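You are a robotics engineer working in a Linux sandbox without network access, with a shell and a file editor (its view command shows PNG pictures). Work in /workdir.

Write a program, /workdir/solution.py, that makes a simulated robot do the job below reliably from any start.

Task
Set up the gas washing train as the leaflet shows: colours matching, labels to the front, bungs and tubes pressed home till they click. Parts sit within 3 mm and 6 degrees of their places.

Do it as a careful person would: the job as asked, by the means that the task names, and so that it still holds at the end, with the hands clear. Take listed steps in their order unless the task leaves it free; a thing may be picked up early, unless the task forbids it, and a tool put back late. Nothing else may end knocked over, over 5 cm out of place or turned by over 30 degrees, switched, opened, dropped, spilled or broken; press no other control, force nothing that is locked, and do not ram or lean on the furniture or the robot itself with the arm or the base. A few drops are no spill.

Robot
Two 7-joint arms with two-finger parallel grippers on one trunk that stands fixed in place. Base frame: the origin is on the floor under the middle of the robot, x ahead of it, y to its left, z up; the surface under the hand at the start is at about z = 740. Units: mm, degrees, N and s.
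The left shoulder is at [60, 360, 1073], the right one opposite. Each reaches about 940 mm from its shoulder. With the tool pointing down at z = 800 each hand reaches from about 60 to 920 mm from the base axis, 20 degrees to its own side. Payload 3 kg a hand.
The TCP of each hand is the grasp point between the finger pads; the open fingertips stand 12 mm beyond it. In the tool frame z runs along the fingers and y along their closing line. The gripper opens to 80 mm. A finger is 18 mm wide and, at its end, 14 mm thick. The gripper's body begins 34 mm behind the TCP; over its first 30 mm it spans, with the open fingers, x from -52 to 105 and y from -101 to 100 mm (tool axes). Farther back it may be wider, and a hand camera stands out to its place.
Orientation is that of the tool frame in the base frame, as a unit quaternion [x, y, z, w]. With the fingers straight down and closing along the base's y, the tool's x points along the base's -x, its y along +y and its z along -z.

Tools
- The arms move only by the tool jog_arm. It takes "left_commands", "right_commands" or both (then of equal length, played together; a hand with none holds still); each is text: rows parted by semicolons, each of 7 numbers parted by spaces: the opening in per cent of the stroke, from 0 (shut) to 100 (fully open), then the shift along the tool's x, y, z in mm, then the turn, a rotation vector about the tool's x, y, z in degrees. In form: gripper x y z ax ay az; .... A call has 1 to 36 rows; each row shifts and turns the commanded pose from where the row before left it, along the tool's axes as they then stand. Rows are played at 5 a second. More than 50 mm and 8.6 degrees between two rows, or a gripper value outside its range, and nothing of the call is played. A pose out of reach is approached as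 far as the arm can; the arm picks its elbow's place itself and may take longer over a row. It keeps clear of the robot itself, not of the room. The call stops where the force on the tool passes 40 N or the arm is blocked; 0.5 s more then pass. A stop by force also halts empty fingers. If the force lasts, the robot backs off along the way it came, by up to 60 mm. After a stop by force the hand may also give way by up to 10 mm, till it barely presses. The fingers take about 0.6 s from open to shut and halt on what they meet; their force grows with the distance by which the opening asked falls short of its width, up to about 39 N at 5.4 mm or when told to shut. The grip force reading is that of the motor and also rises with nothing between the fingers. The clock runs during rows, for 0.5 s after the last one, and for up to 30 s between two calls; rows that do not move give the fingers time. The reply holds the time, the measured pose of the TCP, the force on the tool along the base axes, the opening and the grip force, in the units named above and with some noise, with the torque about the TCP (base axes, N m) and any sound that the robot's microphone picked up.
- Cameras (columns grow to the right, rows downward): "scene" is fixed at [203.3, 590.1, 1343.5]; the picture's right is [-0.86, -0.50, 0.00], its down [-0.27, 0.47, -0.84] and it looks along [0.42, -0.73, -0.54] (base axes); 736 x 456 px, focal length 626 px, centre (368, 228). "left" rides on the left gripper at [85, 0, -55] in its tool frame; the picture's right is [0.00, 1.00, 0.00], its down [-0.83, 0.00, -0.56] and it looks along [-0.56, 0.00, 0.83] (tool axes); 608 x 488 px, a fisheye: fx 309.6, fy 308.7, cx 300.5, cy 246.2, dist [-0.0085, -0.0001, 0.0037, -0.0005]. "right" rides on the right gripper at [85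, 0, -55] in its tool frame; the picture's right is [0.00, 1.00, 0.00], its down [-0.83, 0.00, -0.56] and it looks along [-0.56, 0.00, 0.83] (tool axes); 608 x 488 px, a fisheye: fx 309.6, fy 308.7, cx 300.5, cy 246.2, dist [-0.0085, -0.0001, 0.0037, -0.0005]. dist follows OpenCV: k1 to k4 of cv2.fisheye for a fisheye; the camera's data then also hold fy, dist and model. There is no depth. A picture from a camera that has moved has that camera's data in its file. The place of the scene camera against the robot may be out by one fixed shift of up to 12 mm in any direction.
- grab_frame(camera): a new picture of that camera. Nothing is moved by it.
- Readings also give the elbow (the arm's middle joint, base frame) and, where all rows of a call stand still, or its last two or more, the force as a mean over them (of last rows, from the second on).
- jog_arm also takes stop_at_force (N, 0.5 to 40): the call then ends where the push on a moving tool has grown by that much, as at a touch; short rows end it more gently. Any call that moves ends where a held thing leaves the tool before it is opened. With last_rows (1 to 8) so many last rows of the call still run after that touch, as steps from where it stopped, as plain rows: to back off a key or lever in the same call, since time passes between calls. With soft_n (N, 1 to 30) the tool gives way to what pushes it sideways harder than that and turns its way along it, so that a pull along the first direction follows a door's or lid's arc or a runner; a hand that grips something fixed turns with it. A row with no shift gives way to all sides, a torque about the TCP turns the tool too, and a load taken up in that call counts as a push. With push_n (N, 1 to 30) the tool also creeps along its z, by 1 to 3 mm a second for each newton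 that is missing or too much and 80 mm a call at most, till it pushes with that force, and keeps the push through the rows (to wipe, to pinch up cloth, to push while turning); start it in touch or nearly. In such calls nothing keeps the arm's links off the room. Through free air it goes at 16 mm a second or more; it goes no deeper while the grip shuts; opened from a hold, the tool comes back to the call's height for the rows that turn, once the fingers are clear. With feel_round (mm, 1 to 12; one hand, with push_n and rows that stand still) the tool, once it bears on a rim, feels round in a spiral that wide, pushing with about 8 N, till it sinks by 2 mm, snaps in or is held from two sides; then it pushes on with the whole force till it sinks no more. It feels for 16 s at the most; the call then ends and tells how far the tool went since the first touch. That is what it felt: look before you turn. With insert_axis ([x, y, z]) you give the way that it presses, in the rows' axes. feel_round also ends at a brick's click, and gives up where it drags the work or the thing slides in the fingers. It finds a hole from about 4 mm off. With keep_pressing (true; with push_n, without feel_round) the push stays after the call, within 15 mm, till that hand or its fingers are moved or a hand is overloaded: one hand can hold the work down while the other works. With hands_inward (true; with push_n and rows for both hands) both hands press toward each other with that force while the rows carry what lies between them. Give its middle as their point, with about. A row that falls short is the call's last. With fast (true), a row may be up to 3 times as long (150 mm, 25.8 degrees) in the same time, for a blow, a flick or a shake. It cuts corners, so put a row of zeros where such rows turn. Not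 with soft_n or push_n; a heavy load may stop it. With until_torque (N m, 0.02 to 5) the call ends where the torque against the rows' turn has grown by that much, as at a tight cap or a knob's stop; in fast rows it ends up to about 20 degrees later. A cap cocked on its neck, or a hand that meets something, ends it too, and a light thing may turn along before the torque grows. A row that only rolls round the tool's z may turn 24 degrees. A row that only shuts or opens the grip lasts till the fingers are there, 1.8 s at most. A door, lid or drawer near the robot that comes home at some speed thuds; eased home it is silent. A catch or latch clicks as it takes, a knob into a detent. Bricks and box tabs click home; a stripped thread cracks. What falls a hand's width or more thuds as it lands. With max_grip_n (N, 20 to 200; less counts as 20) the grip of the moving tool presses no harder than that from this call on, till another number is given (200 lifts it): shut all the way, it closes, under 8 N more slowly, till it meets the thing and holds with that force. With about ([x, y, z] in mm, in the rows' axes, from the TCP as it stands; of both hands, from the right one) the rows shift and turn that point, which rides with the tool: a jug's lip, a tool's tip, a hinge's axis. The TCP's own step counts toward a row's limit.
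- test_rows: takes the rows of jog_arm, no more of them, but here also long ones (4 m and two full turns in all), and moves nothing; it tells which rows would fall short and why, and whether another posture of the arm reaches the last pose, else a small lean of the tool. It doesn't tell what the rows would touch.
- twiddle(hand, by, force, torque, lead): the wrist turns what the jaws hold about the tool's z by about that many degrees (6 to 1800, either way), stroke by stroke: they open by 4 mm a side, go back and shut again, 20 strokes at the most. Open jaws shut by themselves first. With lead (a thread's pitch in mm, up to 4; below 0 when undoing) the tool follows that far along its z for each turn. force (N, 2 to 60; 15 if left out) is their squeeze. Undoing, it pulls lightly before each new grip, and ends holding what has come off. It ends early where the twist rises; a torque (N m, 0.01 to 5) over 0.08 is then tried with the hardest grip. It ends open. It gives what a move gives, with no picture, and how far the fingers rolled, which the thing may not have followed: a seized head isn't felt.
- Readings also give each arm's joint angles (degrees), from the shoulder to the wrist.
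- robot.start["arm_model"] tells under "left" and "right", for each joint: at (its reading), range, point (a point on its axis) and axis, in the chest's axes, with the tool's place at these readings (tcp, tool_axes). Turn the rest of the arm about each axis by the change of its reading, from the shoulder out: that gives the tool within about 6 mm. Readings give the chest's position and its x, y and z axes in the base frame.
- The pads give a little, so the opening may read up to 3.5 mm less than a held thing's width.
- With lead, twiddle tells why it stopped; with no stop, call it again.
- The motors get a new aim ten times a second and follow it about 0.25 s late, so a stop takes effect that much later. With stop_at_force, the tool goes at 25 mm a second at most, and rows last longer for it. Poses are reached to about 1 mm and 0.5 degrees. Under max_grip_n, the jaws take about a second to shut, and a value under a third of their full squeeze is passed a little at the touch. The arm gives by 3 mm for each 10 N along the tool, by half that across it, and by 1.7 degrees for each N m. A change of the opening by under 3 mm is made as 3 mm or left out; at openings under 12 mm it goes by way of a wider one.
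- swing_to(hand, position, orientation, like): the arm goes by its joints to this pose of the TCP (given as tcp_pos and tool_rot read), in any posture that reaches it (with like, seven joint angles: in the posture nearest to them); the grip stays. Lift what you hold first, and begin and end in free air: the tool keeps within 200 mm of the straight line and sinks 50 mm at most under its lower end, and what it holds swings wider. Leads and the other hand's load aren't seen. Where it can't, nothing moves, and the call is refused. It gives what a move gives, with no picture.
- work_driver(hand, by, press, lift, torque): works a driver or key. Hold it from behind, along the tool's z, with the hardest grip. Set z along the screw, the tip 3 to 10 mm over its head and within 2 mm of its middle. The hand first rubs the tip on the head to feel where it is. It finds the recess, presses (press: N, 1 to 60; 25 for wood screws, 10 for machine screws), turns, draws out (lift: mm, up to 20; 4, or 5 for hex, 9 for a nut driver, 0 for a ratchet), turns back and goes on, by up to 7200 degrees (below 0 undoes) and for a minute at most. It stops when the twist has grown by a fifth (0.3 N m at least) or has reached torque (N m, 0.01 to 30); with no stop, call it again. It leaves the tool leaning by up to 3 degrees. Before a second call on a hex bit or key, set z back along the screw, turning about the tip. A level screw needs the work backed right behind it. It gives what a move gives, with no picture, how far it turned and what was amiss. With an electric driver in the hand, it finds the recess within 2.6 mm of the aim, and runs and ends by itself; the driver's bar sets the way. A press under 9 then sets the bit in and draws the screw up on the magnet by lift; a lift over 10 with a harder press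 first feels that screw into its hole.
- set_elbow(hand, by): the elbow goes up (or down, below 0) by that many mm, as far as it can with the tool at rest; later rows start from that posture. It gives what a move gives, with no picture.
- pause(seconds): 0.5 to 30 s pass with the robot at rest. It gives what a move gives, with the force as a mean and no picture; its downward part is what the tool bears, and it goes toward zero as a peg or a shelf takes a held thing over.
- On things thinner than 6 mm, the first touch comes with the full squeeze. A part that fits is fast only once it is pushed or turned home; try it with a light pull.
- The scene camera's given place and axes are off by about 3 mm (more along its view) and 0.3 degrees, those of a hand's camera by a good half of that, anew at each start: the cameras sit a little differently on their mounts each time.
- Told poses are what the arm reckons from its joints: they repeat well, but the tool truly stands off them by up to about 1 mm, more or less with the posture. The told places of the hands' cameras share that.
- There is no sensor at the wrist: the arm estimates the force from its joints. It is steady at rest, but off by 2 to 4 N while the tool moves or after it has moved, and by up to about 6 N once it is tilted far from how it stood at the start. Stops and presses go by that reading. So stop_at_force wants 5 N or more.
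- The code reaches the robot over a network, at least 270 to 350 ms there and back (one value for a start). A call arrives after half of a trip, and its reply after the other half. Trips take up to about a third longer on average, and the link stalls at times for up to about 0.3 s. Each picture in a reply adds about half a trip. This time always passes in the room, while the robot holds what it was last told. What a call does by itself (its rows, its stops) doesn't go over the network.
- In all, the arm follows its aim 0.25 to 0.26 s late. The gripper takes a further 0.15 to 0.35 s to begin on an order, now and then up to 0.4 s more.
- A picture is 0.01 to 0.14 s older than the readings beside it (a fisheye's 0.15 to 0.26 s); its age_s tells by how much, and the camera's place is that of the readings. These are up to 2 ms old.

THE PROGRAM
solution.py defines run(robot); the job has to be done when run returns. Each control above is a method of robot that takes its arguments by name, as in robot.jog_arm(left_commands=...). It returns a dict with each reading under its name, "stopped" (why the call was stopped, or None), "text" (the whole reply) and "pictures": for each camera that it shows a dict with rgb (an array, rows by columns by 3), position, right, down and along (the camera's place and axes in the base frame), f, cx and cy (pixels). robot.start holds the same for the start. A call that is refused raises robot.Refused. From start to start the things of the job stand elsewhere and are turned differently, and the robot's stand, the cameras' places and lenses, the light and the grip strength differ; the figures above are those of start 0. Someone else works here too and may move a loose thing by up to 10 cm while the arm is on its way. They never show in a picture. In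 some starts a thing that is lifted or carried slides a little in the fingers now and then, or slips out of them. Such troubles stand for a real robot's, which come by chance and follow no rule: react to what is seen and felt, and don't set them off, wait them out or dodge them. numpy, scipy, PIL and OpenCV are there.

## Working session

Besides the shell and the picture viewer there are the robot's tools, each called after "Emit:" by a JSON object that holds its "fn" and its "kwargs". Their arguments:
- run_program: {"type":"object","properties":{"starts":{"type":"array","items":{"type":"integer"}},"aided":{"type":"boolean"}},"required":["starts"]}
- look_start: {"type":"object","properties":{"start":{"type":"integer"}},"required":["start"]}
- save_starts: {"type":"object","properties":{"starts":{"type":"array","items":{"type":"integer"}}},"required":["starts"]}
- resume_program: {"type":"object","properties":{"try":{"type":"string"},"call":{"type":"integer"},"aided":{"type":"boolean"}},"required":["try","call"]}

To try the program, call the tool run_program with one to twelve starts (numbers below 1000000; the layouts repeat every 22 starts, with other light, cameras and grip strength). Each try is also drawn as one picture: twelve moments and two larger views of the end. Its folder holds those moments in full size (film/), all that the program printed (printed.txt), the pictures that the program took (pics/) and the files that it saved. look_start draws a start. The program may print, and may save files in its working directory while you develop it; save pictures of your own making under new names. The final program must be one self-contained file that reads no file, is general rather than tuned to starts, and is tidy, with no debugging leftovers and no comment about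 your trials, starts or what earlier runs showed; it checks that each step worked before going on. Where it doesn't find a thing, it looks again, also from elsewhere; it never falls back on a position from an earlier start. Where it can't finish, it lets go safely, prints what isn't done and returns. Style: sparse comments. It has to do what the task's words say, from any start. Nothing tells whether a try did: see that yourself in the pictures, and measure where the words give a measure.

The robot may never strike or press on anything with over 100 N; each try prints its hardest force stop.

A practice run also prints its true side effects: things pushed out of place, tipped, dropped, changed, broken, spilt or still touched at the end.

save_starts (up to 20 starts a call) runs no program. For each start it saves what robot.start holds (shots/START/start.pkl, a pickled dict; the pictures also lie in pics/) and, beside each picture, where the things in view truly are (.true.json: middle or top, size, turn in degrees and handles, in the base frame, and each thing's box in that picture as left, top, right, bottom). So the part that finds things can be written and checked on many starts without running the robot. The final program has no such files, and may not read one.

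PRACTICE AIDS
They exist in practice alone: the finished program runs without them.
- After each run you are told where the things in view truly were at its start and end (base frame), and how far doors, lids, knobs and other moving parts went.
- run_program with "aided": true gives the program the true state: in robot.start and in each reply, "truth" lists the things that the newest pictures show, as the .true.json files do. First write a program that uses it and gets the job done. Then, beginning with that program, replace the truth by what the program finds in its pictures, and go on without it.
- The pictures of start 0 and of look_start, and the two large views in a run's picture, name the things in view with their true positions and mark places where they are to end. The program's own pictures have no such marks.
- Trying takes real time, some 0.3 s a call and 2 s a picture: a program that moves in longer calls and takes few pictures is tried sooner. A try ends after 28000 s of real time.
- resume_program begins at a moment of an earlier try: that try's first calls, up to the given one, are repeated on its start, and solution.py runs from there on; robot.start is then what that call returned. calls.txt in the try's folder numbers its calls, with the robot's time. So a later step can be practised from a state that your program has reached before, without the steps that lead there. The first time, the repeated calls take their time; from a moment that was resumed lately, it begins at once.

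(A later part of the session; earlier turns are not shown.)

```bash
cd /workdir && sed -n 1444,1848p solution.py; grep -n "search_grid\|\.front\b" solution.py
```

```text
# ---------------------------------------------------------------- planning

BACK_OFF, HOVER = 25.0, 50.0
Move = collections.namedtuple("Move", "cost part arm grasp width slack goal fitting")


def cloud(xs, ys, zs, margin):
    """Points of the hand, each with the room that it wants round it."""
    return np.array([(*point, margin) for point in itertools.product(xs, ys, zs)], float)


@functools.cache
def hand_points(opening):
    """The hand in its tool frame, as groups of points; the first two groups are the fingers."""
    fingers = [np.vstack([cloud((-9, -3, 3, 9), opening / 2 + np.array(ys), (z,), 1.5)
                          for z, ys in ((12, (2, 8, 14)), (6, (0, 14)), (0, (0, 14)), (-6, (0, 15)), (-13, (8, 19)),
                                        (-20, (12, 24)), (-27, (12, 27)), (-33, (6, 27)))]) * (1, side, 1, 1)
               for side in (1, -1)]
    body = [np.vstack([cloud((-24, -12, 0, 12, 24), ys, (-34,), 6), cloud((-31, 31), ys, (-45, -62, -82, -105), 6)])
            for ys in np.linspace(-96, 96, 18).reshape(3, 6)]
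    ends = [cloud((-22, -8, 8, 22), (y,), (-37, -50, -70, -90, -105), 6) for y in (-101, 101)]
    camera = [cloud((74, 85, 97, 108), (-13, 0, 13), (-48, -66, -84), 6), cloud((45, 60), (-8, 8), (-75, -95), 6),
              cloud((-52, -42), (-16, 0, 16), (-44, -62, -80), 6)]
    wrist = [np.array([(*(48 * heading(a) - z * Z), 10) for a in range(0, 360, 30) for z in (120, 150, 185, 220)]),
             cloud((-30, 0, 30), (70, 90), (-112, -150), 8)]
    return fingers + body + ends + camera + wrist


def part_points(part, pose):
    groups = []
    for frame_, half, corner in part.solids_at(pose):
        rim = [(0, 0, 0)] if half[0] < 10 else [np.clip(40 * heading(a), -half, half) if corner < half[0]
                                                else half[0] * heading(a) for a in range(0, 360, 45)]
        points = [np.add(p, z * Z) for p in rim for z in np.linspace(-half[2], half[2], 2 + int(half[2] / 5))]
        groups.append(np.c_[apply(frame_, points), np.full(len(points), 1.5 + half[0] * (half[0] < 10))])
    return groups


def clearance(solids, poses, groups, most=30.0):
    """For each tool pose, how much room the points have to spare from the solids; below 0 if they hit the bench."""
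    poses = np.asarray(poses)
    spare = np.full(len(poses), most)
    for group in groups if len(poses) else ():
        points = carried(poses, group[:, :3])
        over_bench = (points[..., 2] - TABLE - group[:, 3]).min(1) + 1.5
        spare = np.where(over_bench < 0, np.minimum(spare, over_bench), spare)
        middles = points.mean(1)
        radius = np.linalg.norm(points[0] - middles[0], axis=1).max() + group[0, 3]
        for shape in solids:
            near = np.flatnonzero((distance(shape, middles) - radius < spare) & (spare > -8))
            if len(near):
                spare[near] = np.minimum(spare[near], (distance(shape, points[near]) - group[:, 3]).min(1))
    return spare


def aloft(poses, grasps):
    """For each pose of a part and each grasp, whether the hand points down and is clear of the bench."""
    corners = np.vstack([cloud((108, -52), (0,), (-46,), 4.5), cloud((-22, 22), (-101, 101), (-36,), 4.5),
                         cloud((-9, 9), (-20, 20), (12,), -0.2)])
    ups, which = np.unique(poses[:, 2].round(3), axis=0, return_inverse=True)
    lowest = np.min([ups @ (grasps @ np.r_[corner, 1]).T - margin for *corner, margin in corners], 0)
    return ((lowest > TABLE) & (ups[:, :3] @ grasps[:, :3, 2].T < -0.48))[which.ravel()]


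def backed(poses, length=BACK_OFF):
    return np.asarray(poses) @ frame((0, 0, -length))


def above(poses):
    """Where the open hand waits before it takes hold, and where it goes after letting go."""
    return raised(backed(poses), HOVER)


def upward(height, axis=Z):
    return [share * height * axis for share in (1 / 3, 2 / 3, 1)]


def parked(arm):
    return frame((440, arm.side * 350, 1100), tool_rotation(0))


class Planner:
    def __init__(self, arms, bench, parts):
        self.arms, self.bench, self.parts = arms, bench, parts
        self.fixed, self.rack = bench.solids(), Rack(bench.rack)

    @contextlib.contextmanager
    def supposing(self, poses):
        """Plans as if some parts had these other poses."""
        before = {part: part.pose for part in poses}
        for part, pose in poses.items():
            part.pose = pose
        yield
        for part, pose in before.items():
            part.pose = pose

    def solids(self, arm, *without):
        """All that the arm has to keep clear of."""
        shapes = list(self.fixed)
        for part in self.parts + [self.rack]:
            if part.pose is not None and part not in without:
                shapes += part.solids_at(part.pose)
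        for other in self.arms:
            if arm not in (other, None):
                shapes.append(solid(parked(other)[:3, 3] + 200 * Z, (110, 110, 215)))
        return shapes

    def in_sight(self, part, eyes):
        """From which of these points nothing hides the part's middle."""
        middle = apply(part.pose, part.anchor)
        lines = middle + np.linspace(0.08, 1, 50)[:, None, None] * (np.asarray(eyes) - middle)
        return np.min([distance(shape, lines) for shape in self.solids(None, part)], (0, 1)) > 1

    @staticmethod
    def link_room(arm, q, solids):
        """The room to spare round the elbow, the forearm and the wrist."""
        _, joints, axes = arm.kinematics.forward(q)
        spheres = [(joints[:, 3], 60 * axes[:, 3], 88), (joints[:, 3:5].mean(1), 65 * axes[:, 5], 72),
                   (joints[:, 4], 70 * axes[:, 5], 60)]
        points = np.stack([middle + side * across for middle, across, _ in spheres for side in (-1, 0, 1)], 1)
        room = np.min([distance(shape, points) for shape in solids] + [points[..., 2] - TABLE], 0)
        return (room - np.repeat([radius for *_, radius in spheres], 3)).min(1)

    def arm_cost(self, arm, poses, solids):
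        """How awkward the poses are for the arm; inf where it can't reach them or its links would hit something."""
        if not len(poses):
            return np.zeros(0)
        q, cost = arm.kinematics.solve(poses)
        spare = self.link_room(arm, q, solids)
        return np.where(spare > 0, cost + ramp(spare, 30, 0), np.inf)

    def station_cost(self, arm, part, tools, widths, shifts):
        """The cost of taking or leaving the part at these tool poses and openings; inf where it can't be done.

        The shifts lead the part from there into free air."""
        solids, tools, daring = self.solids(arm, part), tools.reshape(-1, 4, 4), 4.5 * part.fallen
        spare, widths = np.full(len(tools), 30.0), np.resize(widths, len(tools))
        stages = [tools, backed(tools, BACK_OFF / 2), backed(tools), raised(backed(tools), HOVER / 2), above(tools)]
        stages += [frame(shift) @ tools for shift in shifts]
        for width, poses in itertools.product(set(widths), stages):
            rows = np.flatnonzero((widths == width) & (spare > 0))
            if len(rows):
                fingers, body = hand_points(width)[:2], hand_points(width)[2:]
                spare[rows] = np.min([spare[rows], clearance(solids, poses[rows], fingers, 10),
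                                      clearance(solids, poses[rows], body, 10) + daring], 0)
        cost = np.where(spare > 0, 4 * ramp(spare, 10 + daring, 0) ** 2, np.inf)
        for poses, weight in ((tools, 2.0), (stages[4], 0.5), (stages[-1], 0.5)):
            rows = np.flatnonzero(np.isfinite(cost))
            cost[rows] += weight * self.arm_cost(arm, poses[rows], solids)
        return cost

    def way_out(self, part):
        """Shifts that take the part into free air: straight up, or first out from under something."""
        if lean(part.pose) < 15:
            return upward(part.lift, part.pose[:3, 2])
        yaw, solids, ways = bearing(part.pose[:3, 2]), self.solids(None, part), []
        for length, way in [(0, 0), *itertools.product((30, 60, 90, 120), (180, 0, 90, -90))]:
            out = length * heading(yaw + way)
            shifts = [20 * Z + share * out for share in (np.linspace(0, 1, 4) if length else (0,))]
            shifts += [out + height * Z for height in (35, 55, 75, 95)]
            path = [shifted(part.pose, a + share * (b - a))
                    for a, b in zip(shifts, shifts[1:]) for share in (0, 1 / 3, 2 / 3)]
            spare = clearance(solids, path, part_points(part, np.eye(4)), 2)
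            ways.append((spare.min() + spare.mean() - length / 500, shifts))
        return max(ways, key=lambda way: way[0])[1]

    def best_move(self, part, goals, fitting, goal_costs=0.0):
        """The best move that takes the part to one of the goals, or None."""
        grasps, widths, costs = part.grasp_table(fitting)
        rows = aloft(part.pose[None], grasps)[0]
        rows[rows] = clearance(part.solids_at(part.pose), part.pose @ grasps[rows], hand_points(0)[2:]) > -5
        grasps, widths, own_costs = grasps[rows], widths[rows], costs[rows]
        finals = part.swivelled(grasps) if fitting else grasps
        fits = aloft(goals, finals).T
        least = np.array([np.where(row, goal_costs, np.inf).min() for row in fits])
        way_out, way_in, found = self.way_out(part), upward(part.hover if fitting else 25), []
        for arm in self.arms:
            costs = own_costs + sum(2 * (np.einsum("nij,ij->n", grasps[:, :3, :3], move.grasp[:3, :3]) > 2.9)
                                    for move in part.failures if move.arm is arm)
            narrow = self.station_cost(arm, part, part.pose @ grasps, widths + 8, way_out) + costs + 1
            rows = np.argsort(narrow + least)[:min(np.isfinite(narrow + least).sum(), 100)]
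            wide = self.station_cost(arm, part, part.pose @ grasps[rows], widths[rows] + 16, way_out) + costs[rows]
            slacks = np.where(wide <= narrow[rows], 16, 8)
            bounds = np.minimum(wide, narrow[rows])[:, None] + np.where(fits[rows], goal_costs, np.inf)
            pairs, moves = np.argsort(bounds, axis=None)[:np.isfinite(bounds).sum()], []
            for first, stride in ((0, 1), (400, 1), (800, 3), (2000, 7), (4800, 19), (12400, 53)):
                n, g = np.unravel_index(pairs[first::stride][:400], bounds.shape)
                k = rows[n]
                total = bounds[n, g] + self.station_cost(arm, part, goals[g] @ finals[k], widths[k] + 8, way_in)
                moves += [Move(total[i], part, arm, grasps[k[i]], widths[k[i]], slacks[n[i]], goals[g[i]], fitting)
                          for i in np.flatnonzero(np.isfinite(total))]
                if len(moves) > 40:
                    break
            found += moves
        found.sort(key=lambda move: move.cost)
        tries = found[:6] + found[6::max(len(found) // 10, 1)]
        return next((move for move in tries if self.has_way(move, way_out[-1], way_in[-1])), None)

    def has_way(self, move, lifted, hovering):
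        """Whether the arm can get to the part, and with it to the goal."""
        arm, part, tool = move.arm, move.part, move.part.pose @ move.grasp
        hand = hand_points(move.width + move.slack)
        if self.route(arm, parked(arm), above(tool), hand) is None:
            return False
        with self.supposing({part: None}):
            grasp = part.swivelled(move.grasp[None])[0] if move.fitting else move.grasp
            load = part_points(part, inverse(grasp))
            return self.route(arm, frame(lifted) @ tool, frame(hovering) @ move.goal @ grasp, hand + load) is not None

    def still_free(self, move):
        """Whether the move's grasp can be taken where its part is now known to be."""
        part, opening = move.part, move.width + move.slack - 2
        return np.isfinite(self.station_cost(move.arm, part, part.pose @ move.grasp, opening, self.way_out(part))[0])

    def touching(self, arm, part, spot):
        """The pose of the shut hand in which its fingertips bear on a spot of the part."""
        tools, costs = [], []
        for yaw, pitch in itertools.product(range(0, 360, 30 if part.round else 180), (0, -15, 15, -30, 30)):
            tools.append(spot @ hold((0, 0, 0), yaw, pitch) @ frame((9 * np.sign(pitch), 0, -12)))
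            costs.append(abs(pitch) / 10 + gap(tools[-1], arm.aim)[1] / 90)
        return tools[np.argmin(costs + self.station_cost(arm, part, np.array(tools), 0, upward(20)))]

    def homes(self, part):
        """The poses in which the part may be let go in its seat, with room for the part itself."""
        homes = part.homes(part.home(self.bench.tray))
        if len(homes) == 1 or part.round:
            return homes
        solids = self.solids(None, part, *(p for seat, _ in part.seats[-1:] for p in (seat, seat.seats[0][0])))
        return homes[clearance(solids, raised(homes, -30), part_points(part, np.eye(4))) > 2]

    def fitting(self, part):
        """The best move that takes the part home; a fallen bottle or bung has to be stood up first."""
        return None if part.fallen and not isinstance(part, Tube) else self.best_move(part, self.homes(part), True)

    @staticmethod
    def will_do(move):
        """Whether a move home is too easy to be worth putting the part down elsewhere first."""
        if move is None:
            return False
        part = move.part
        return move.cost < 7 + 4 * part.fallen or part.shifts or isinstance(part, Tube) and lean(part.pose) < 15

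    def at_its_turn(self, part):
        return self.supposing({p: p.home(self.bench.tray) for p in self.parts[:self.parts.index(part)] if not p.done})

    def open_places(self, part, resting):
        """Frames on the bench, well away from everything, over which the part can rest in this way."""
        solids = self.solids(None, part) + [s for p in self.parts for s in p.solids_at(self.bench.tray @ p.place)]
        xs, ys = np.arange(self.bench.front + 130, 800, 20), np.arange(-330, 380, 20)
        spots = floor_grid(xs, ys, TABLE + 10).reshape(-1, 3)
        room = np.minimum(np.min([distance(shape, spots) for shape in solids], 0), 125)
        room -= 0.1 * np.linalg.norm((spots[:, :2] - (560, 0)) * (1, 0.5), axis=1)
        chosen = []
        for _ in range(12):
            chosen.append(spots[room.argmax()])
            room[np.linalg.norm(spots - chosen[-1], axis=1) < 70] = -99
        places = np.array([upright(x, y, TABLE, yaw) for x, y, _ in chosen for yaw in range(0, 360, 30)])
        return places[clearance(solids, raised(places @ resting, 8), part_points(part, np.eye(4))) > 18]

    def free_places(self, part):
        """Poses in which to let the part go on the open bench, and what it will cost to fit it from there."""
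        places = self.open_places(part, part.resting())
        with self.supposing({part: raised(part.resting(), TABLE)}):
            grasps, widths, own_costs = part.grasp_table(True)
            best = np.argmin(own_costs + 99 * (clearance([], part.pose @ grasps, hand_points(widths[0] + 8)) < 0))
            homes = self.homes(part) @ part.swivelled(grasps)[best]
        tools, width, costs = places @ part.resting() @ grasps[best], widths[best], np.full(len(places), np.inf)
        for arm in self.arms:
            with self.at_its_turn(part):
                fitting = self.station_cost(arm, part, homes, width + 8, upward(part.hover)).min()
                costs = np.minimum(costs, fitting + self.station_cost(arm, part, tools, width + 30, upward(30)))
        lettings, extras = map(np.array, zip(*part.lettings(), *[(part.as_it_is(), 12)] * part.fallen))
        usable = np.isfinite(costs)
        return (places[usable, None] @ lettings).reshape(-1, 4, 4), (costs[usable, None] + extras).ravel()

    def stand(self, held):
        """A pose of the held link on its tip, on the open bench, in which the hand can turn about it."""
        arm, part, on_tip = held.arm, held.part, frame(-np.array(held.part.tip))
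        poses = self.open_places(part, on_tip) @ on_tip
        costs = sum(self.station_cost(arm, part, poses @ part.swivelled(held.grasp[None], share), 18, upward(30))
                    for share in (0, 1))
        return poses[np.argmin(costs + [sum(gap(pose @ held.grasp, arm.aim)) / 300 for pose in poses])]

    def aside(self, part, may_clear=True):
        """A move that puts the part, or else what hems it in, down in the open; None if there is none."""
        places, costs = self.free_places(part)
        if not len(places):
            return None
        move = self.best_move(part, places, False, costs)
        if move or not may_clear:
            return move
        for other in self.neighbours(part, part.pose, 130):
            with self.supposing({other: None}):
                helps = self.best_move(part, places, False, costs)
            move = self.aside(other, False) if helps else None
            if move:
                return move
        return None

    def neighbours(self, part, pose, reach):
        """The loose parts within reach of the part at this pose, nearest first."""
        points = np.vstack(part_points(part, pose))[:, :3]
        gaps = {p: min(distance(shape, points).min() for shape in p.solids_at(p.pose))
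                for p in self.parts if p is not part and not p.done and p.pose is not None}
        return sorted((p for p in gaps if gaps[p] < reach), key=gaps.get)

    def next_move(self, part):
        """The move that takes the part home, or one that makes way for that."""
        home = part.home(self.bench.tray)
        for other in self.neighbours(part, home, 10):
            return self.aside(other)
        move = self.fitting(part)
        if self.will_do(move):
            return move
        with self.supposing({p: None for p in self.neighbours(part, home, 60)}):
            hindered = move is None and self.fitting(part)
        if hindered:
            return self.aside(self.neighbours(part, home, 60)[0])
        return self.aside(part) or move

    def in_rack(self):
        tubes = [p for p in self.parts if isinstance(p, Tube) and not p.done and p.pose is not None]
        bar = self.rack.solids_at(self.rack.pose)[1]
        return [p for p in tubes if lean(p.pose) < 15 and distance(bar, apply(p.pose, p.tip)) < 70]

    def slide(self, goal, *ignored):
        """The best move that slides the rack straight to the goal, or None."""
        rack, riders = self.rack, self.in_rack()
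        grasps, widths, costs = rack.grasp_table(False)
        path = np.array([frame((goal - rack.pose)[:3, 3] * share) for share in np.linspace(0, 1, 25)])
        load = [group for p in riders for group in part_points(p, p.pose)]
        load += [np.c_[apply(rack.pose, lattice(range(-170, 171, 17), (-y, y), (z,))), np.zeros(42)]
                 for y, z in ((31, 4), (12, 80))]
        solids, moves = self.solids(None, rack, *riders, *ignored), []
        if clearance(solids, path, load)[1:].min() < min(3, clearance(solids, path[:1], load)[0] - 1):
            return None
        for arm in self.arms:
            total = costs + self.station_cost(arm, rack, rack.pose @ grasps, 40, upward(0))
            with self.supposing({p: None for p in riders}):
                for shift in path[3::3]:
                    total += self.station_cost(arm, rack, shift @ rack.pose @ grasps, 36, upward(0)) / 8
            moves.append(Move(total.min(), rack, arm, grasps[total.argmin()], widths[0], 16, goal, False))
        return min((move for move in moves if np.isfinite(move.cost)), key=lambda move: move.cost, default=None)

    def make_way(self, part):
        """The shortest slide of the rack after which the part can be picked up, or None."""
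        shifts = itertools.product((0, 80, -80, 150, -150, 220, -220, 290, -290, 360), (0, 20, 40))
        for along, back in list(shifts)[1:]:
            shift = frame(self.rack.pose[:3, :3] @ (along, back, 0))
            move = self.slide(shift @ self.rack.pose, part)
            with self.supposing({p: shift @ p.pose for p in self.in_rack() + [self.rack]}):
                if move and self.aside(part, False):
                    return move
        return None

    def early_move(self, part):
        """A move into the open for a part that the ones before it would hem in; else None."""
        with self.at_its_turn(part):
            move = self.fitting(part)
            if self.will_do(move):
                return None
            later = self.aside(part, False) or move
        now = self.aside(part)
        return now if now and (later is None or now.cost < later.cost - 1.5) else None

    def detours(self, start, target, loaded):
        """Costs, extra heights and corners of ways between two points; a load goes round things rather than over."""
        middle, across = (start + target)[:2] / 2, unit(np.cross(Z, target - start))[:2]
        drawn_in = (min(start[0], target[0], 620), middle[1])
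        ways = [(extra + cost, extra, corners) for extra in (0, 12, 25, 45, 75, 110, 150, 200, 260)
                for cost, corners in ((0, (start[:2], target[:2])), (120, (drawn_in, drawn_in)))]
        for extra, bow in itertools.product((0, 12, 25), (-60, 60, -90, 90, -130, 130, -190, 190)) if loaded else ():
            cost, lane = extra + 15 + abs(bow) / 10, (target[0] + bow, target[1])
            ways += [(cost, extra, (middle + bow * across,) * 2), (cost + 4, extra, (start[:2], lane)),
                     (cost + 8, extra, ((lane[0], start[1]), lane))]
        inside = min(start[0], target[0], self.bench.front + 110)
        return sorted((way for way in ways if min(x for x, _ in way[2]) >= inside), key=lambda way: way[0])

    def route(self, arm, start, target, groups):
        """A clear path that the arm can follow to the target, as low as may be; None if there is none."""
        solids, low = self.solids(arm), min(start[2, 3], target[2, 3])
        joints = arm.kinematics.solve([start])[0][0]
        most = min(14, clearance(solids, [start, target], groups).min() - 1)
        best, best_spare = None, min(0, most - 1)
        for _, extra, corners in self.detours(start[:3, 3], target[:3, 3], len(groups) > len(hand_points(0))):
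            first, last = (raised(pose, max(low + extra - pose[2, 3], 0)) for pose in (start, target))
            ends = [frame((*corner, pose[2, 3] if np.allclose(corner, pose[:2, 3]) else low + extra), pose[:3, :3])
                    for corner, pose in zip(corners, (first, last))]
            for laps in (0, -1, 1):
                legs = [(start, first, 0), (first, ends[0], 0), (*ends, laps), (ends[1], last, 0), (last, target, 0)]
                legs = [leg for leg in legs if leg[2] or sum(gap(*leg[:2])) > 0.01] or legs[-1:]
                path = [pose for a, b, n in legs for pose in between(a, b, 30, n)]
                for step in (12, 4)[:1 + (most < 9)]:
                    poses = [pose for a, b, n in legs for pose in between(a, b, step, n)]
                    spare = clearance(solids, poses, groups, 14).min()
                    if spare < min(best_spare + 0.5, most):
                        break
                if spare > best_spare + 0.5 or spare >= most:
                    q = arm.kinematics.follow(joints, path)
                    if len(path) < 4 if q is None else self.link_room(arm, q[1:], solids).min() > -10:
                        best, best_spare = path, spare
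                        if spare >= most:
                            return path
        return best

695:        self.front = grid[np.argmax(covered[:, 140:340].mean(1) < 0.5), 0, 0]
696:        covered[(grid[..., 1] < self.wall + 15) | (grid[..., 0] < self.front + 40)] = 0
754:def search_grid(step, z, near=None):
948:        grids = [search_grid(4.0, TABLE + z) for z in self.depths]
1096:            grid = search_grid(2.0, TABLE + z + 81, near)
1176:        grid = search_grid(3.0, TABLE + 26)
1266:        grid = search_grid(2.0, TABLE + 116)
1356:            grid = search_grid(2.5, z, near)
1692:        xs, ys = np.arange(self.bench.front + 130, 800, 20), np.arange(-330, 380, 20)
1819:        inside = min(start[0], target[0], self.bench.front + 110)
```

```bash
cd /workdir && ls dev; cat dev/hook.py; ls runs/037_start191/pics | head -50 | tr '\n' ' '; ls runs/037_start191/pics | wc -l; sed -n 1,110p runs/037_start191/calls.txt | tr '\n' ';'
```

```text
again.py
cache
cam.py
cases.py
collect.py
drop.py
e1.py
e2.py
e3.py
e4.py
e5.py
e6.py
e7.py
ed.py
fall.py
final_036.py
hook.py
inject.py
inject2.py
lib0.py
map.py
mont.py
ov.py
pad1.npy
pad2.npy
padmean.py
pr.py
rp.py
see.py
src_024
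src_025
src_028
src_030
src_032
src_034
st.py
stop.py
sv.py
t1.py
t10.py
t11.py
t12.py
t13.py
t14.py
t15.py
t16.py
t17.py
t18.py
t19.py
t2.py
t20.py
t21.py
t22.py
t23.py
t24.py
t25.py
t26.py
t27.py
t28.py
t3.py
t30.py
t31.py
t4.py
t40.py
t41.py
t42.py
t43.py
t44.py
t45.py
t46.py
t47.py
t48.py
t49.py
t5.py
t50.py
t51.py
t52.py
t53.py
t54.py
t55.py
t56.py
t57.py
t58.py
t59.py
t6.py
t60.py
t61.py
t62.py
t63.py
t7.py
t70.py
t71.py
t72.py
t73.py
t74.py
t75.py
t76.py
t77.py
t78.py
t79.py
t8.py
t80.py
t9.py
vis0.py
x1.py


import pickle, json, traceback, time as _time
NAMES={'red bottle':'generator bottle','blue bottle':'wash bottle','yellow bottle':'trap bottle'}
def _f(x):
    if isinstance(x,np.ndarray) and x.shape==(4,4): return f'[{x[0,3]:.1f} {x[1,3]:.1f} {x[2,3]:.1f} y{bearing(x[:,0] if lean(x)<45 or lean(x)>135 else x[:,2]):.1f} l{lean(x):.1f}]'
    if isinstance(x,np.ndarray): return str(np.round(x,1).tolist())
    if isinstance(x,float): return f'{x:.2f}'
    return str(x)
class Proxy:
    def __init__(s, robot):
        s.r=robot; s.Refused=robot.Refused; s.k=0; s.start=robot.start; s.n=0; s.truth={}; s.log=open('log.txt','w'); s.views=[]; s.fits=[]; s.fresh=[]; s.moved=[]; s.states={}
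        for t in s.start.get('truth',[]): s.truth[t['name']]=t
    def __getattr__(s,name):
        f=getattr(s.r,name)
        def g(**k):
            try: r=f(**k)
            except s.Refused as e: s.say('REFUSED',name,e); raise
            s.n+=1
            s.fresh=[t['name'] for t in r.get('truth',[])]
            for t in r.get('truth',[]): s.truth[t['name']]=t
            h='left' if 'left_commands' in k or k.get('hand')=='left' else 'right'
            if name=='grab_frame': s.log.write(f"{s.n} pic {k['camera']}\n"); r['pictures'][k['camera']]['n']=s.n; r['pictures'][k['camera']]['k']=s.k; s.k+=1
            else:
                o=' '.join(f'{a[:4]}={b}' for a,b in k.items() if not a.endswith('commands') and a not in ('hand','position','orientation','like','insert_axis'))
                s.log.write(f"{s.n} t{r.get('clock')} {name[:3]} {h[0]} {o} p{r.get(h+'_tcp_pos')} w{r.get(h+'_width')} F{r.get(h+'_contact_force')} q{[round(x) for x in r.get(h+'_joint angles',[])]} {(r.get('stopped') or '')[:110]} {r.get('heard') or ''}\n")
            if 'feel_round' in k: s.say('feel',[l for l in r['text'].split('\n') if 'feel' in l or 'felt' in l or 'touch' in l][:2])
            s.log.flush()
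            return r
        return g
    def say(s,*a):
        s.log.write(f'#{s.n} '+' '.join(map(_f,a))+'\n'); s.log.flush()
    def tr(s,n):
        n=NAMES.get(n,n); t=s.truth.get(n); return f"T{'' if n in s.fresh else '(old)'}{[int(c) for c in t['centre']]} y{t['yaw']:.0f} l{t['tilt']}" if t else ''
    def close(s):
        pickle.dump((s.views,s.fits),open('rec.pkl','wb')); pickle.dump(s.states,open('states.pkl','wb'))
def instrument(R):
    def wrap_(cls,name,after):
        f=cls.__dict__[name]
        def g(self,*a,**k):
            r=f(self,*a,**k); after(self,r,*a); return r
        setattr(cls,name,g)
    view0=Arm.view
    def view(self,picture=None):
        picture=picture or self.picture(); v=view0(self,picture); v.id=len(R.views)
        R.views.append(dict(pic={a:b for a,b in picture.items() if a!='rgb'},pose=v.pose,opening=v.opening,balance=self.balance,hand=self.name,mount=self.mount,truth={n:R.truth[n] for n in R.fresh})); return v
    Arm.view=view
    def refit(p,r,views):
        R.fits.append(('refit',p.name,[v.id for v in views],p.pose,r)); R.say('refit',p.name,len(views),r[0],r[1],float(p.shown(views[-1],r[0])),R.tr(p.name))
    for c in (Part,Funnel,Rack,Link): wrap_(c,'refit',refit)
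    def held(p,r,views,grasp,more=None):
        R.fits.append(('held',p.name,[v.id for v in views],grasp,r,[(s.name,s.pose) for s,x in p.seats])); d=inverse(r[0])@grasp
        R.say('held',p.name,len(views),np.r_[d[:3,3],rotvec(d[:3,:3])],'tip',apply(inverse(r[0]),p.tip)-apply(inverse(grasp),p.tip),r[1])
    cg=Job.check_grasp
    def check_grasp(j,views,more=lambda pose,view:[],adopt=True):
        p,g=j.held.part,j.held.grasp; got=[]; fh=p.fit_held
        def spy(*a): got.append(fh(*a)); return got[-1]
        p.fit_held=spy
        try: return cg(j,views,more,adopt)
        finally:
            del p.fit_held
            held(p,next((x for x in got if x[0] is j.held.grasp),got[0]),views,g)
    Job.check_grasp=check_grasp
    def home(p,r,tray,views=()):
        if len(views): R.fits.append(('home',p.name,[v.id for v in views],tray,r,[(s.name,s.pose) for s,x in p.seats])); R.say('home',p.name,r,'vs tray',(r-tray@p.place)[:2,3])
    for c in (Part,Bottle): wrap_(c,'home',home)
    lo=Job.locate
    def locate(j,p,views,shift):
        b=p.pose
        try: return lo(j,p,views,shift)
        finally:
            if p.fallen: R.fits.append(('fallen',p.name,[v.id for v in views],b,p.pose)); R.say('locate',p.name,len(views),b,p.pose,R.tr(p.name))
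    Job.locate=locate
    wrap_(Part,'likeliest',lambda p,r,views,solids: R.say('likeliest',p.name,[views[0].id,views[-1].id],r[0],float(r[1]),'usual',p.pose,R.tr(p.name)))
    wrap_(Job,'search',lambda j,r: R.say('search',' '.join(f"{p.name[:1]+p.name.split()[1][:2]}{'D' if p.done else '?' if p.pose is None else 'F' if p.fallen else '.'}" for p in j.parts)))
    wrap_(Job,'swivel',lambda j,r: R.say('swivel',j.held.arm.pose@inverse(j.held.grasp),R.tr(j.held.part.name)) if j.held.part.fallen else None)
    wrap_(Job,'lower',lambda j,r,*a: R.say('lower',float(r)))
    pr=Job.press
    def press(arm,*a):
        r=pr(arm,*a); R.say('press','snap' in arm.heard,float(r),arm.heard.split()); return r
    Job.press=staticmethod(press)
    def save(j):
        R.states[R.n]=pickle.dumps(dict(bench={a:b for a,b in j.bench.__dict__.items() if a not in('grid','covered')},parts=[(p.pose,p.done,p.shifts,p.fallen,p.last_seen) for p in j.parts],arms=[{a:(b.__dict__ if a=='kinematics' else b) for a,b in x.__dict__.items() if a not in('robot','readings')} for x in j.arms],readings={a:b for a,b in j.arms[0].readings.items() if a not in('pictures','truth')}))
    wrap_(Job,'search',lambda j,r: save(j))
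    co=Job.carry_out
    def carry_out(j,m):
        R.say('=== MOVE',m.part.name,m.arm.name,'fit' if m.fitting else 'aside',float(m.cost),'tool',m.part.pose@m.grasp,'to',m.goal@m.grasp,f'cpu{_time.process_time():.0f}')
        save(j)
        return co(j,m)
    Job.carry_out=carry_out
    w0=Job.work
    def work(j):
        try: w0(j)
        except Exception as e:
            R.say(traceback.format_exc())
            if type(e).__name__=='_Stop': j.end=lambda: None
            raise
    Job.work=work
    T0=Trouble.__init__
    def ti(self,*a): R.say('!!! TROUBLE',*a); T0(self,*a)
    Trouble.__init__=ti
_run=run
def run(robot):
    global R; R=Proxy(robot); instrument(R); R.n=globals().get('FIRST',0)
    try: _run(R)
    except Exception as e: R.say(traceback.format_exc()); print("" if type(e).__name__=="_Stop" else traceback.format_exc()[-400:])
    finally: R.close()
000_left.json 000_left.png 000_right.json 000_right.png 000_scene.json 000_scene.png 004_left.json 004_left.png 007_left.json 007_left.png 010_left.json 010_left.png 012_left.json 012_left.png 015_left.json 015_left.png 017_left.json 017_left.png 020_left.json 020_left.png 026_right.json 026_right.png 029_right.json 029_right.png 031_right.json 031_right.png 034_right.json 034_right.png 036_right.json 036_right.png 039_right.json 039_right.png 041_right.json 041_right.png 048_right.json 048_right.png 050_right.json 050_right.png 057_left.json 057_left.png 059_left.json 059_left.png 062_left.json 062_left.png 064_left.json 064_left.png 067_left.json 067_left.png 069_left.json 069_left.png 402
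1 1.9 s jog_arm;2 3.4 s jog_arm;3 4.9 s jog_arm;4 5.3 s grab_frame;5 8.3 s jog_arm;6 8.7 s grab_frame;7 11.5 s jog_arm;8 11.9 s grab_frame;9 14.4 s jog_arm;10 14.8 s grab_frame;11 18.2 s jog_arm;12 18.6 s grab_frame;13 21.8 s jog_arm;14 22.2 s grab_frame;15 24.7 s jog_arm;16 25.1 s grab_frame;17 29.3 s jog_arm;18 30.9 s swing_to;19 32.0 s jog_arm;20 33.6 s jog_arm;21 34.0 s grab_frame;22 36.3 s jog_arm;23 36.7 s grab_frame;24 38.7 s jog_arm;25 39.1 s grab_frame;26 41.5 s jog_arm;27 41.9 s grab_frame;28 44.9 s jog_arm;29 45.3 s grab_frame;30 47.8 s jog_arm;31 48.2 s grab_frame;32 50.9 s jog_arm;33 51.4 s grab_frame;34 54.7 s jog_arm;35 56.7 s swing_to;36 58.5 s jog_arm;37 91.3 s jog_arm;38 91.7 s grab_frame;39 94.2 s jog_arm;40 94.6 s grab_frame;41 97.1 s jog_arm;42 101.0 s jog_arm;43 103.5 s jog_arm;44 105.8 s jog_arm;45 106.2 s grab_frame;46 108.4 s jog_arm;47 108.8 s grab_frame;48 111.0 s jog_arm;49 111.4 s grab_frame;50 113.7 s jog_arm;51 114.1 s grab_frame;52 117.4 s jog_arm;53 117.8 s grab_frame;54 120.2 s jog_arm;55 120.6 s grab_frame;56 123.9 s jog_arm;57 124.2 s grab_frame;58 128.1 s jog_arm;59 130.1 s swing_to;60 132.2 s jog_arm;61 133.7 s jog_arm;62 134.1 s grab_frame;63 136.4 s jog_arm;64 136.7 s grab_frame;65 138.8 s jog_arm;66 139.1 s grab_frame;67 141.4 s jog_arm;68 141.8 s grab_frame;69 144.9 s jog_arm;70 145.2 s grab_frame;71 147.7 s jog_arm;72 149.7 s swing_to;73 150.2 s grab_frame;74 153.4 s jog_arm;75 153.8 s grab_frame;76 158.2 s jog_arm;77 192.1 s jog_arm;78 192.5 s grab_frame;79 194.4 s jog_arm;80 194.8 s grab_frame;81 200.0 s jog_arm;82 203.6 s jog_arm;83 207.6 s jog_arm;84 209.2 s jog_arm;85 209.6 s grab_frame;86 211.8 s jog_arm;87 212.2 s grab_frame;88 214.3 s jog_arm;89 214.7 s grab_frame;90 217.0 s jog_arm;91 217.4 s grab_frame;92 220.6 s jog_arm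;93 221.0 s grab_frame;94 223.5 s jog_arm;95 225.5 s swing_to;96 225.9 s grab_frame;97 228.4 s jog_arm;98 228.8 s grab_frame;99 233.2 s jog_arm;100 234.7 s jog_arm;101 235.1 s grab_frame;102 238.1 s jog_arm;103 238.5 s grab_frame;104 240.6 s jog_arm;105 241.0 s grab_frame;106 244.0 s jog_arm;107 244.4 s grab_frame;108 248.2 s jog_arm;109 248.6 s grab_frame;110 251.1 s jog_arm;
```

```bash
cd /workdir && cat dev/rp.py; echo ------; cat dev/stop.py; echo ------; cat dev/st.py; echo -----; cat dev/sv.py; echo ----; cat dev/mont.py; cat runs/037_start191/pics/004_left.json; ls runs/037_start191/pics/*.png | sed 's/.*\///' | tr '\n' ' '; cat lg
```

```text
import sys,pickle,glob; sys.path.insert(0,'/workdir/dev')
from sv import *
class Run:
    def __init__(s,name):
        s.dir=glob.glob(f'/workdir/runs/{name}*')[0]; s.V,s.fits=pickle.load(open(s.dir+'/rec.pkl','rb')); s.pics=sorted((f for f in glob.glob(s.dir+'/pics/*.png') if '/000_' not in f),key=lambda f:int(f.split('/')[-1].split('_')[0])); s.parts={p.name:p for p in parts_list()}
    def view(s,i,tool=False):
        d=s.V[i]; pic=dict(d['pic']); pic['rgb']=cv2.imread(s.pics[pic['k']])[:,:,::-1]
        v=View(pic,d['pose'],d['opening'],d['balance'],d['hand'],d['mount']); v.n=pic['n']; v.mount=d['mount']; v.truth=d['truth']
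        return v.moved(d['mount']) if tool else v
    def of(s,kind,name=''): return [f for f in s.fits if f[0]==kind and name in f[1]]
def over(v,lines,half=110,k=2,gain=1.3,centre=None,reach=2):
    pts=np.concatenate([l[2][0] for l in lines]); px=v.project(pts)
    c=(px.min(0)+px.max(0))/2 if centre is None else np.array(centre)
    im=cv2.warpAffine(bgr(v.rgb*(0.6+0.4/255*v.free[...,None]),gain),np.array([[k,0,half*k-k*c[0]],[0,k,half*k-k*c[1]]],float),(int(2*half*k),)*2,flags=cv2.INTER_CUBIC)
    for name,floor,o in lines:
        at,nrm,good,seen=find_edges(v,name,o,reach,floor); p0=v.project(o[0]); ok=good&(np.abs(((p0-at)*nrm).sum(1))<0.9)
        for p,g,sn in zip(p0,ok,seen): cv2.circle(im,tuple(((p-c+half)*k*16).astype(int)),16,(0,255,0) if g else (255,0,255) if sn else (90,90,90),-1,cv2.LINE_AA,4)
    return im
def surveys(r):
    """index lists of the survey views of a run"""
    z=[abs((d['pose']@inverse(d['mount']))[2,3]-990)<3 and lean(d['pose']@inverse(d['mount']))>178 and d['opening']>78 for d in r.V]
    out=[];i=0
    while i+14<=len(z):
        if all(z[i:i+14]): out.append(list(range(i,i+14))); i+=14
        else: i+=1
    return out
def crop(v,p,half=60,k=2.5,gain=1.3):
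    c=v.project([p])[0]
    return cv2.warpAffine(bgr(v.rgb,gain),np.array([[k,0,half*k-k*c[0]],[0,k,half*k-k*c[1]]],float),(int(2*half*k),)*2,flags=cv2.INTER_CUBIC)
------

_co=Job.carry_out
_left=[int(globals().get('MOVES',1))]
class _Stop(Exception): pass
def _co2(j,m):
    _co(j,m); _left[0]-=1
    if _left[0]<=0: raise _Stop()
Job.carry_out=_co2
Planner.early_move=lambda s,p: None
------
import sys,pickle,glob; sys.path.insert(0,'/workdir/dev')
from sv import *
np.set_printoptions(precision=1,suppress=True,linewidth=150)
def state(run,n):
    S=pickle.loads(pickle.load(open(glob.glob(f'/workdir/runs/{run}*')[0]+'/states.pkl','rb'))[n])
    b=Bench.__new__(Bench); b.__dict__=S['bench']; b.__dict__.setdefault('front',max(300,b.tray[0,3]-345)); parts=parts_list()
    for p,s in zip(parts,S['parts']): p.pose,p.done,p.shifts,p.fallen,p.last_seen=(s+(False,None))[:5]
    arms=[]
    for d in S['arms']:
        a=Arm.__new__(Arm); a.__dict__=dict(d,readings=S['readings']); k=Kinematics.__new__(Kinematics); k.__dict__=a.kinematics; a.kinematics=k; arms.append(a)
    return Planner(arms,b,parts)
-----
import pickle, glob, sys, json
sys.path.insert(0,'/workdir'); sys.path.insert(0,'/workdir/dev')
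import numpy as np, cv2
from mont import mont
def survey(layout):
    f=glob.glob(f'/workdir/runs/01[01]_start{22+layout}/survey.pkl')[0]
    return pickle.load(open(f,'rb'))
import os
def src(*names):
    import glob
    g={}
    for f in sorted(glob.glob('/workdir/src/*.py')):
        exec(compile(open(f).read(),f,'exec'),g)
    return g
G=src(); globals().update({k:v for k,v in G.items() if not k.startswith('__')})
def told_pose(picture):
    u, _, vt = np.linalg.svd(np.array([picture["right"], picture["down"], picture["along"]], float).T)
    return frame(picture["position"], u @ vt)
def views(layout):
    st,out,truth=survey(layout)
    for f in glob.glob(f'/workdir/shots/{layout}/pics/*.true.json'):
        for t in json.load(open(f))['things']: truth.setdefault(t['name'],t)
    res=[]
    for h in HANDS:
        pics=[o for o in out if o[0]==h]
        cf=f'/workdir/dev/cache/m{layout}{h}.npy'
        if not os.path.exists(cf): np.save(cf,calibrate_mount([o[1] for o in pics[:3]],pics[0][3]))
        m=np.load(cf)
        p0=frame(st[h+'_tcp_pos'],Rotation.from_quat(st[h+'_tool_rot']).as_matrix())
        tm=inverse(p0)@told_pose(st['pictures'][h])
        bal=white_balance([o[1] for o in pics[:2]])
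        res+=[View(o[1],told_pose(o[1])@inverse(tm)@m,o[3],bal,h) for o in pics]
    return res,truth
def bgr(rgb,gain=1.3): return np.clip(rgb[:,:,::-1]*gain,0,255).astype(np.uint8).copy()
def draw(v,lines,centre=None,half=70,k=4,gain=1.3):
    pts=np.concatenate([l[2][0] for l in lines]); px=v.project(pts)
    c=(px.min(0)+px.max(0))/2 if centre is None else centre
    M=np.array([[k,0,half*k-k*c[0]],[0,k,half*k-k*c[1]]],float)
    im=cv2.warpAffine(bgr(v.rgb,gain),M,(2*half*k,2*half*k),flags=cv2.INTER_CUBIC)
    for p in px: cv2.circle(im,tuple(((p-c+half)*k*16).astype(int)),20,(255,0,255),-1,cv2.LINE_AA,4)
    return im
----
import sys,cv2,numpy as np
def mont(files,out="/workdir/view/m.png",cols=2,scale=1.0,labels=None):
    ims=[cv2.imread(f) if isinstance(f,str) else f for f in files]
    ims=[cv2.resize(i,None,fx=scale,fy=scale,interpolation=cv2.INTER_CUBIC if scale>1 else cv2.INTER_AREA) for i in ims]
    h=max(i.shape[0] for i in ims); w=max(i.shape[1] for i in ims)
    rows=(len(ims)+cols-1)//cols
    M=np.zeros((rows*h,cols*w,3),np.uint8)
    for k,i in enumerate(ims):
        r,c=divmod(k,cols); M[r*h:r*h+i.shape[0],c*w:c*w+i.shape[1]]=i
        if labels: cv2.putText(M,str(labels[k]),(c*w+4,r*h+18),0,0.6,(0,255,255),2)
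    cv2.imwrite(out,M)
if __name__=='__main__':
    mont(sys.argv[4:],sys.argv[1],int(sys.argv[2]),float(sys.argv[3]),[f.split('/')[-1] for f in sys.argv[4:]])
{"position": [394.6, 329.1, 1045.3], "right": [0.0001, 1.0, 0.0014], "down": [0.8267, -0.0008, 0.5627], "along": [0.5627, 0.001, -0.8267], "f": 309.6, "cx": 300.5, "cy": 246.2, "fy": 308.7, "dist": [-0.0085, -0.0001, 0.0037, -0.0005], "model": "fisheye", "age_s": 0.153}000_left.png 000_right.png 000_scene.png 004_left.png 007_left.png 010_left.png 012_left.png 015_left.png 017_left.png 020_left.png 026_right.png 029_right.png 031_right.png 034_right.png 036_right.png 039_right.png 041_right.png 048_right.png 050_right.png 057_left.png 059_left.png 062_left.png 064_left.png 067_left.png 069_left.png 072_left.png 078_right.png 080_right.png 082_right.png 085_right.png 087_right.png 091_right.png 093_right.png 098_right.png 100_right.png 106_left.png 108_left.png 110_left.png 113_left.png 115_left.png 118_left.png 121_left.png 124_right.png 126_right.png 129_right.png 131_right.png 133_right.png 136_right.png 139_right.png 147_left.png 149_left.png 161_left.png 164_left.png 166_left.png 168_left.png 170_left.png 172_left.png 175_left.png 180_right.png 182_right.png 184_right.png 186_right.png 189_right.png 191_right.png 193_right.png 199_right.png 201_right.png 208_left.png 210_left.png 213_left.png 215_left.png 217_left.png 220_left.png 222_left.png 226_right.png 228_right.png 230_right.png 232_right.png 234_right.png 236_right.png 238_right.png 245_right.png 247_right.png 251_right.png 259_left.png 261_left.png 263_left.png 265_left.png 267_left.png 269_left.png 271_left.png 277_right.png 279_right.png 281_right.png 283_right.png 285_right.png 287_right.png 289_right.png 297_right.png 299_right.png 317_left.png 319_left.png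 321_left.png 323_left.png 325_left.png 327_left.png 329_left.png 335_right.png 337_right.png 339_right.png 341_right.png 344_right.png 346_right.png 348_right.png 353_right.png 355_right.png 359_right.png 364_left.png 366_left.png 368_left.png 371_left.png 373_left.png 376_left.png 378_left.png 381_right.png 383_right.png 385_right.png 387_right.png 389_right.png 392_right.png 394_right.png 398_right.png 400_right.png 406_right.png 414_left.png 416_left.png 418_left.png 421_left.png 423_left.png 425_left.png 427_left.png 432_right.png 434_right.png 436_right.png 438_right.png 440_right.png 442_right.png 444_right.png 450_left.png 452_left.png 456_left.png 463_left.png 465_left.png 467_left.png 474_left.png 476_left.png 481_left.png 490_left.png 493_left.png 497_left.png 510_left.png 513_left.png 515_left.png 524_right.png 526_right.png 530_right.png 537_right.png 539_right.png 541_right.png 556_right.png 558_right.png 562_right.png 571_right.png 573_right.png 575_right.png 590_right.png 592_right.png 596_right.png 602_right.png 605_right.png 607_right.png 635_left.png 637_left.png 641_left.png 658_left.png 661_left.png 664_left.png 682_left.png 684_left.png 686_left.png 688_left.png 690_left.png 692_left.png 694_left.png 699_right.png 702_right.png 704_right.png 706_right.png 708_right.png 710_right.png 712_right.png #!/bin/bash
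# ./lg RUN FROM TO [width] : log lines for calls FROM..TO without pictures and joints
awk -v a=$2 -v b=$3 '{n=$1; sub("#","",n)} n+0>=a && n+0<=b && $2!="pic"' /workdir/runs/$1*/log.txt | sed -E 's/ t[0-9.]+ / /; s/stopped in row ([0-9]+) \((left|right) hand\): /STOP\1 /; s/the force on the tool changed by as much.*/force/; s/, /,/g' | if [ -z "$Q" ]; then sed -E 's/ q\[[^]]*\]//'; else cat; fi | cut -c1-${4:-150}
```

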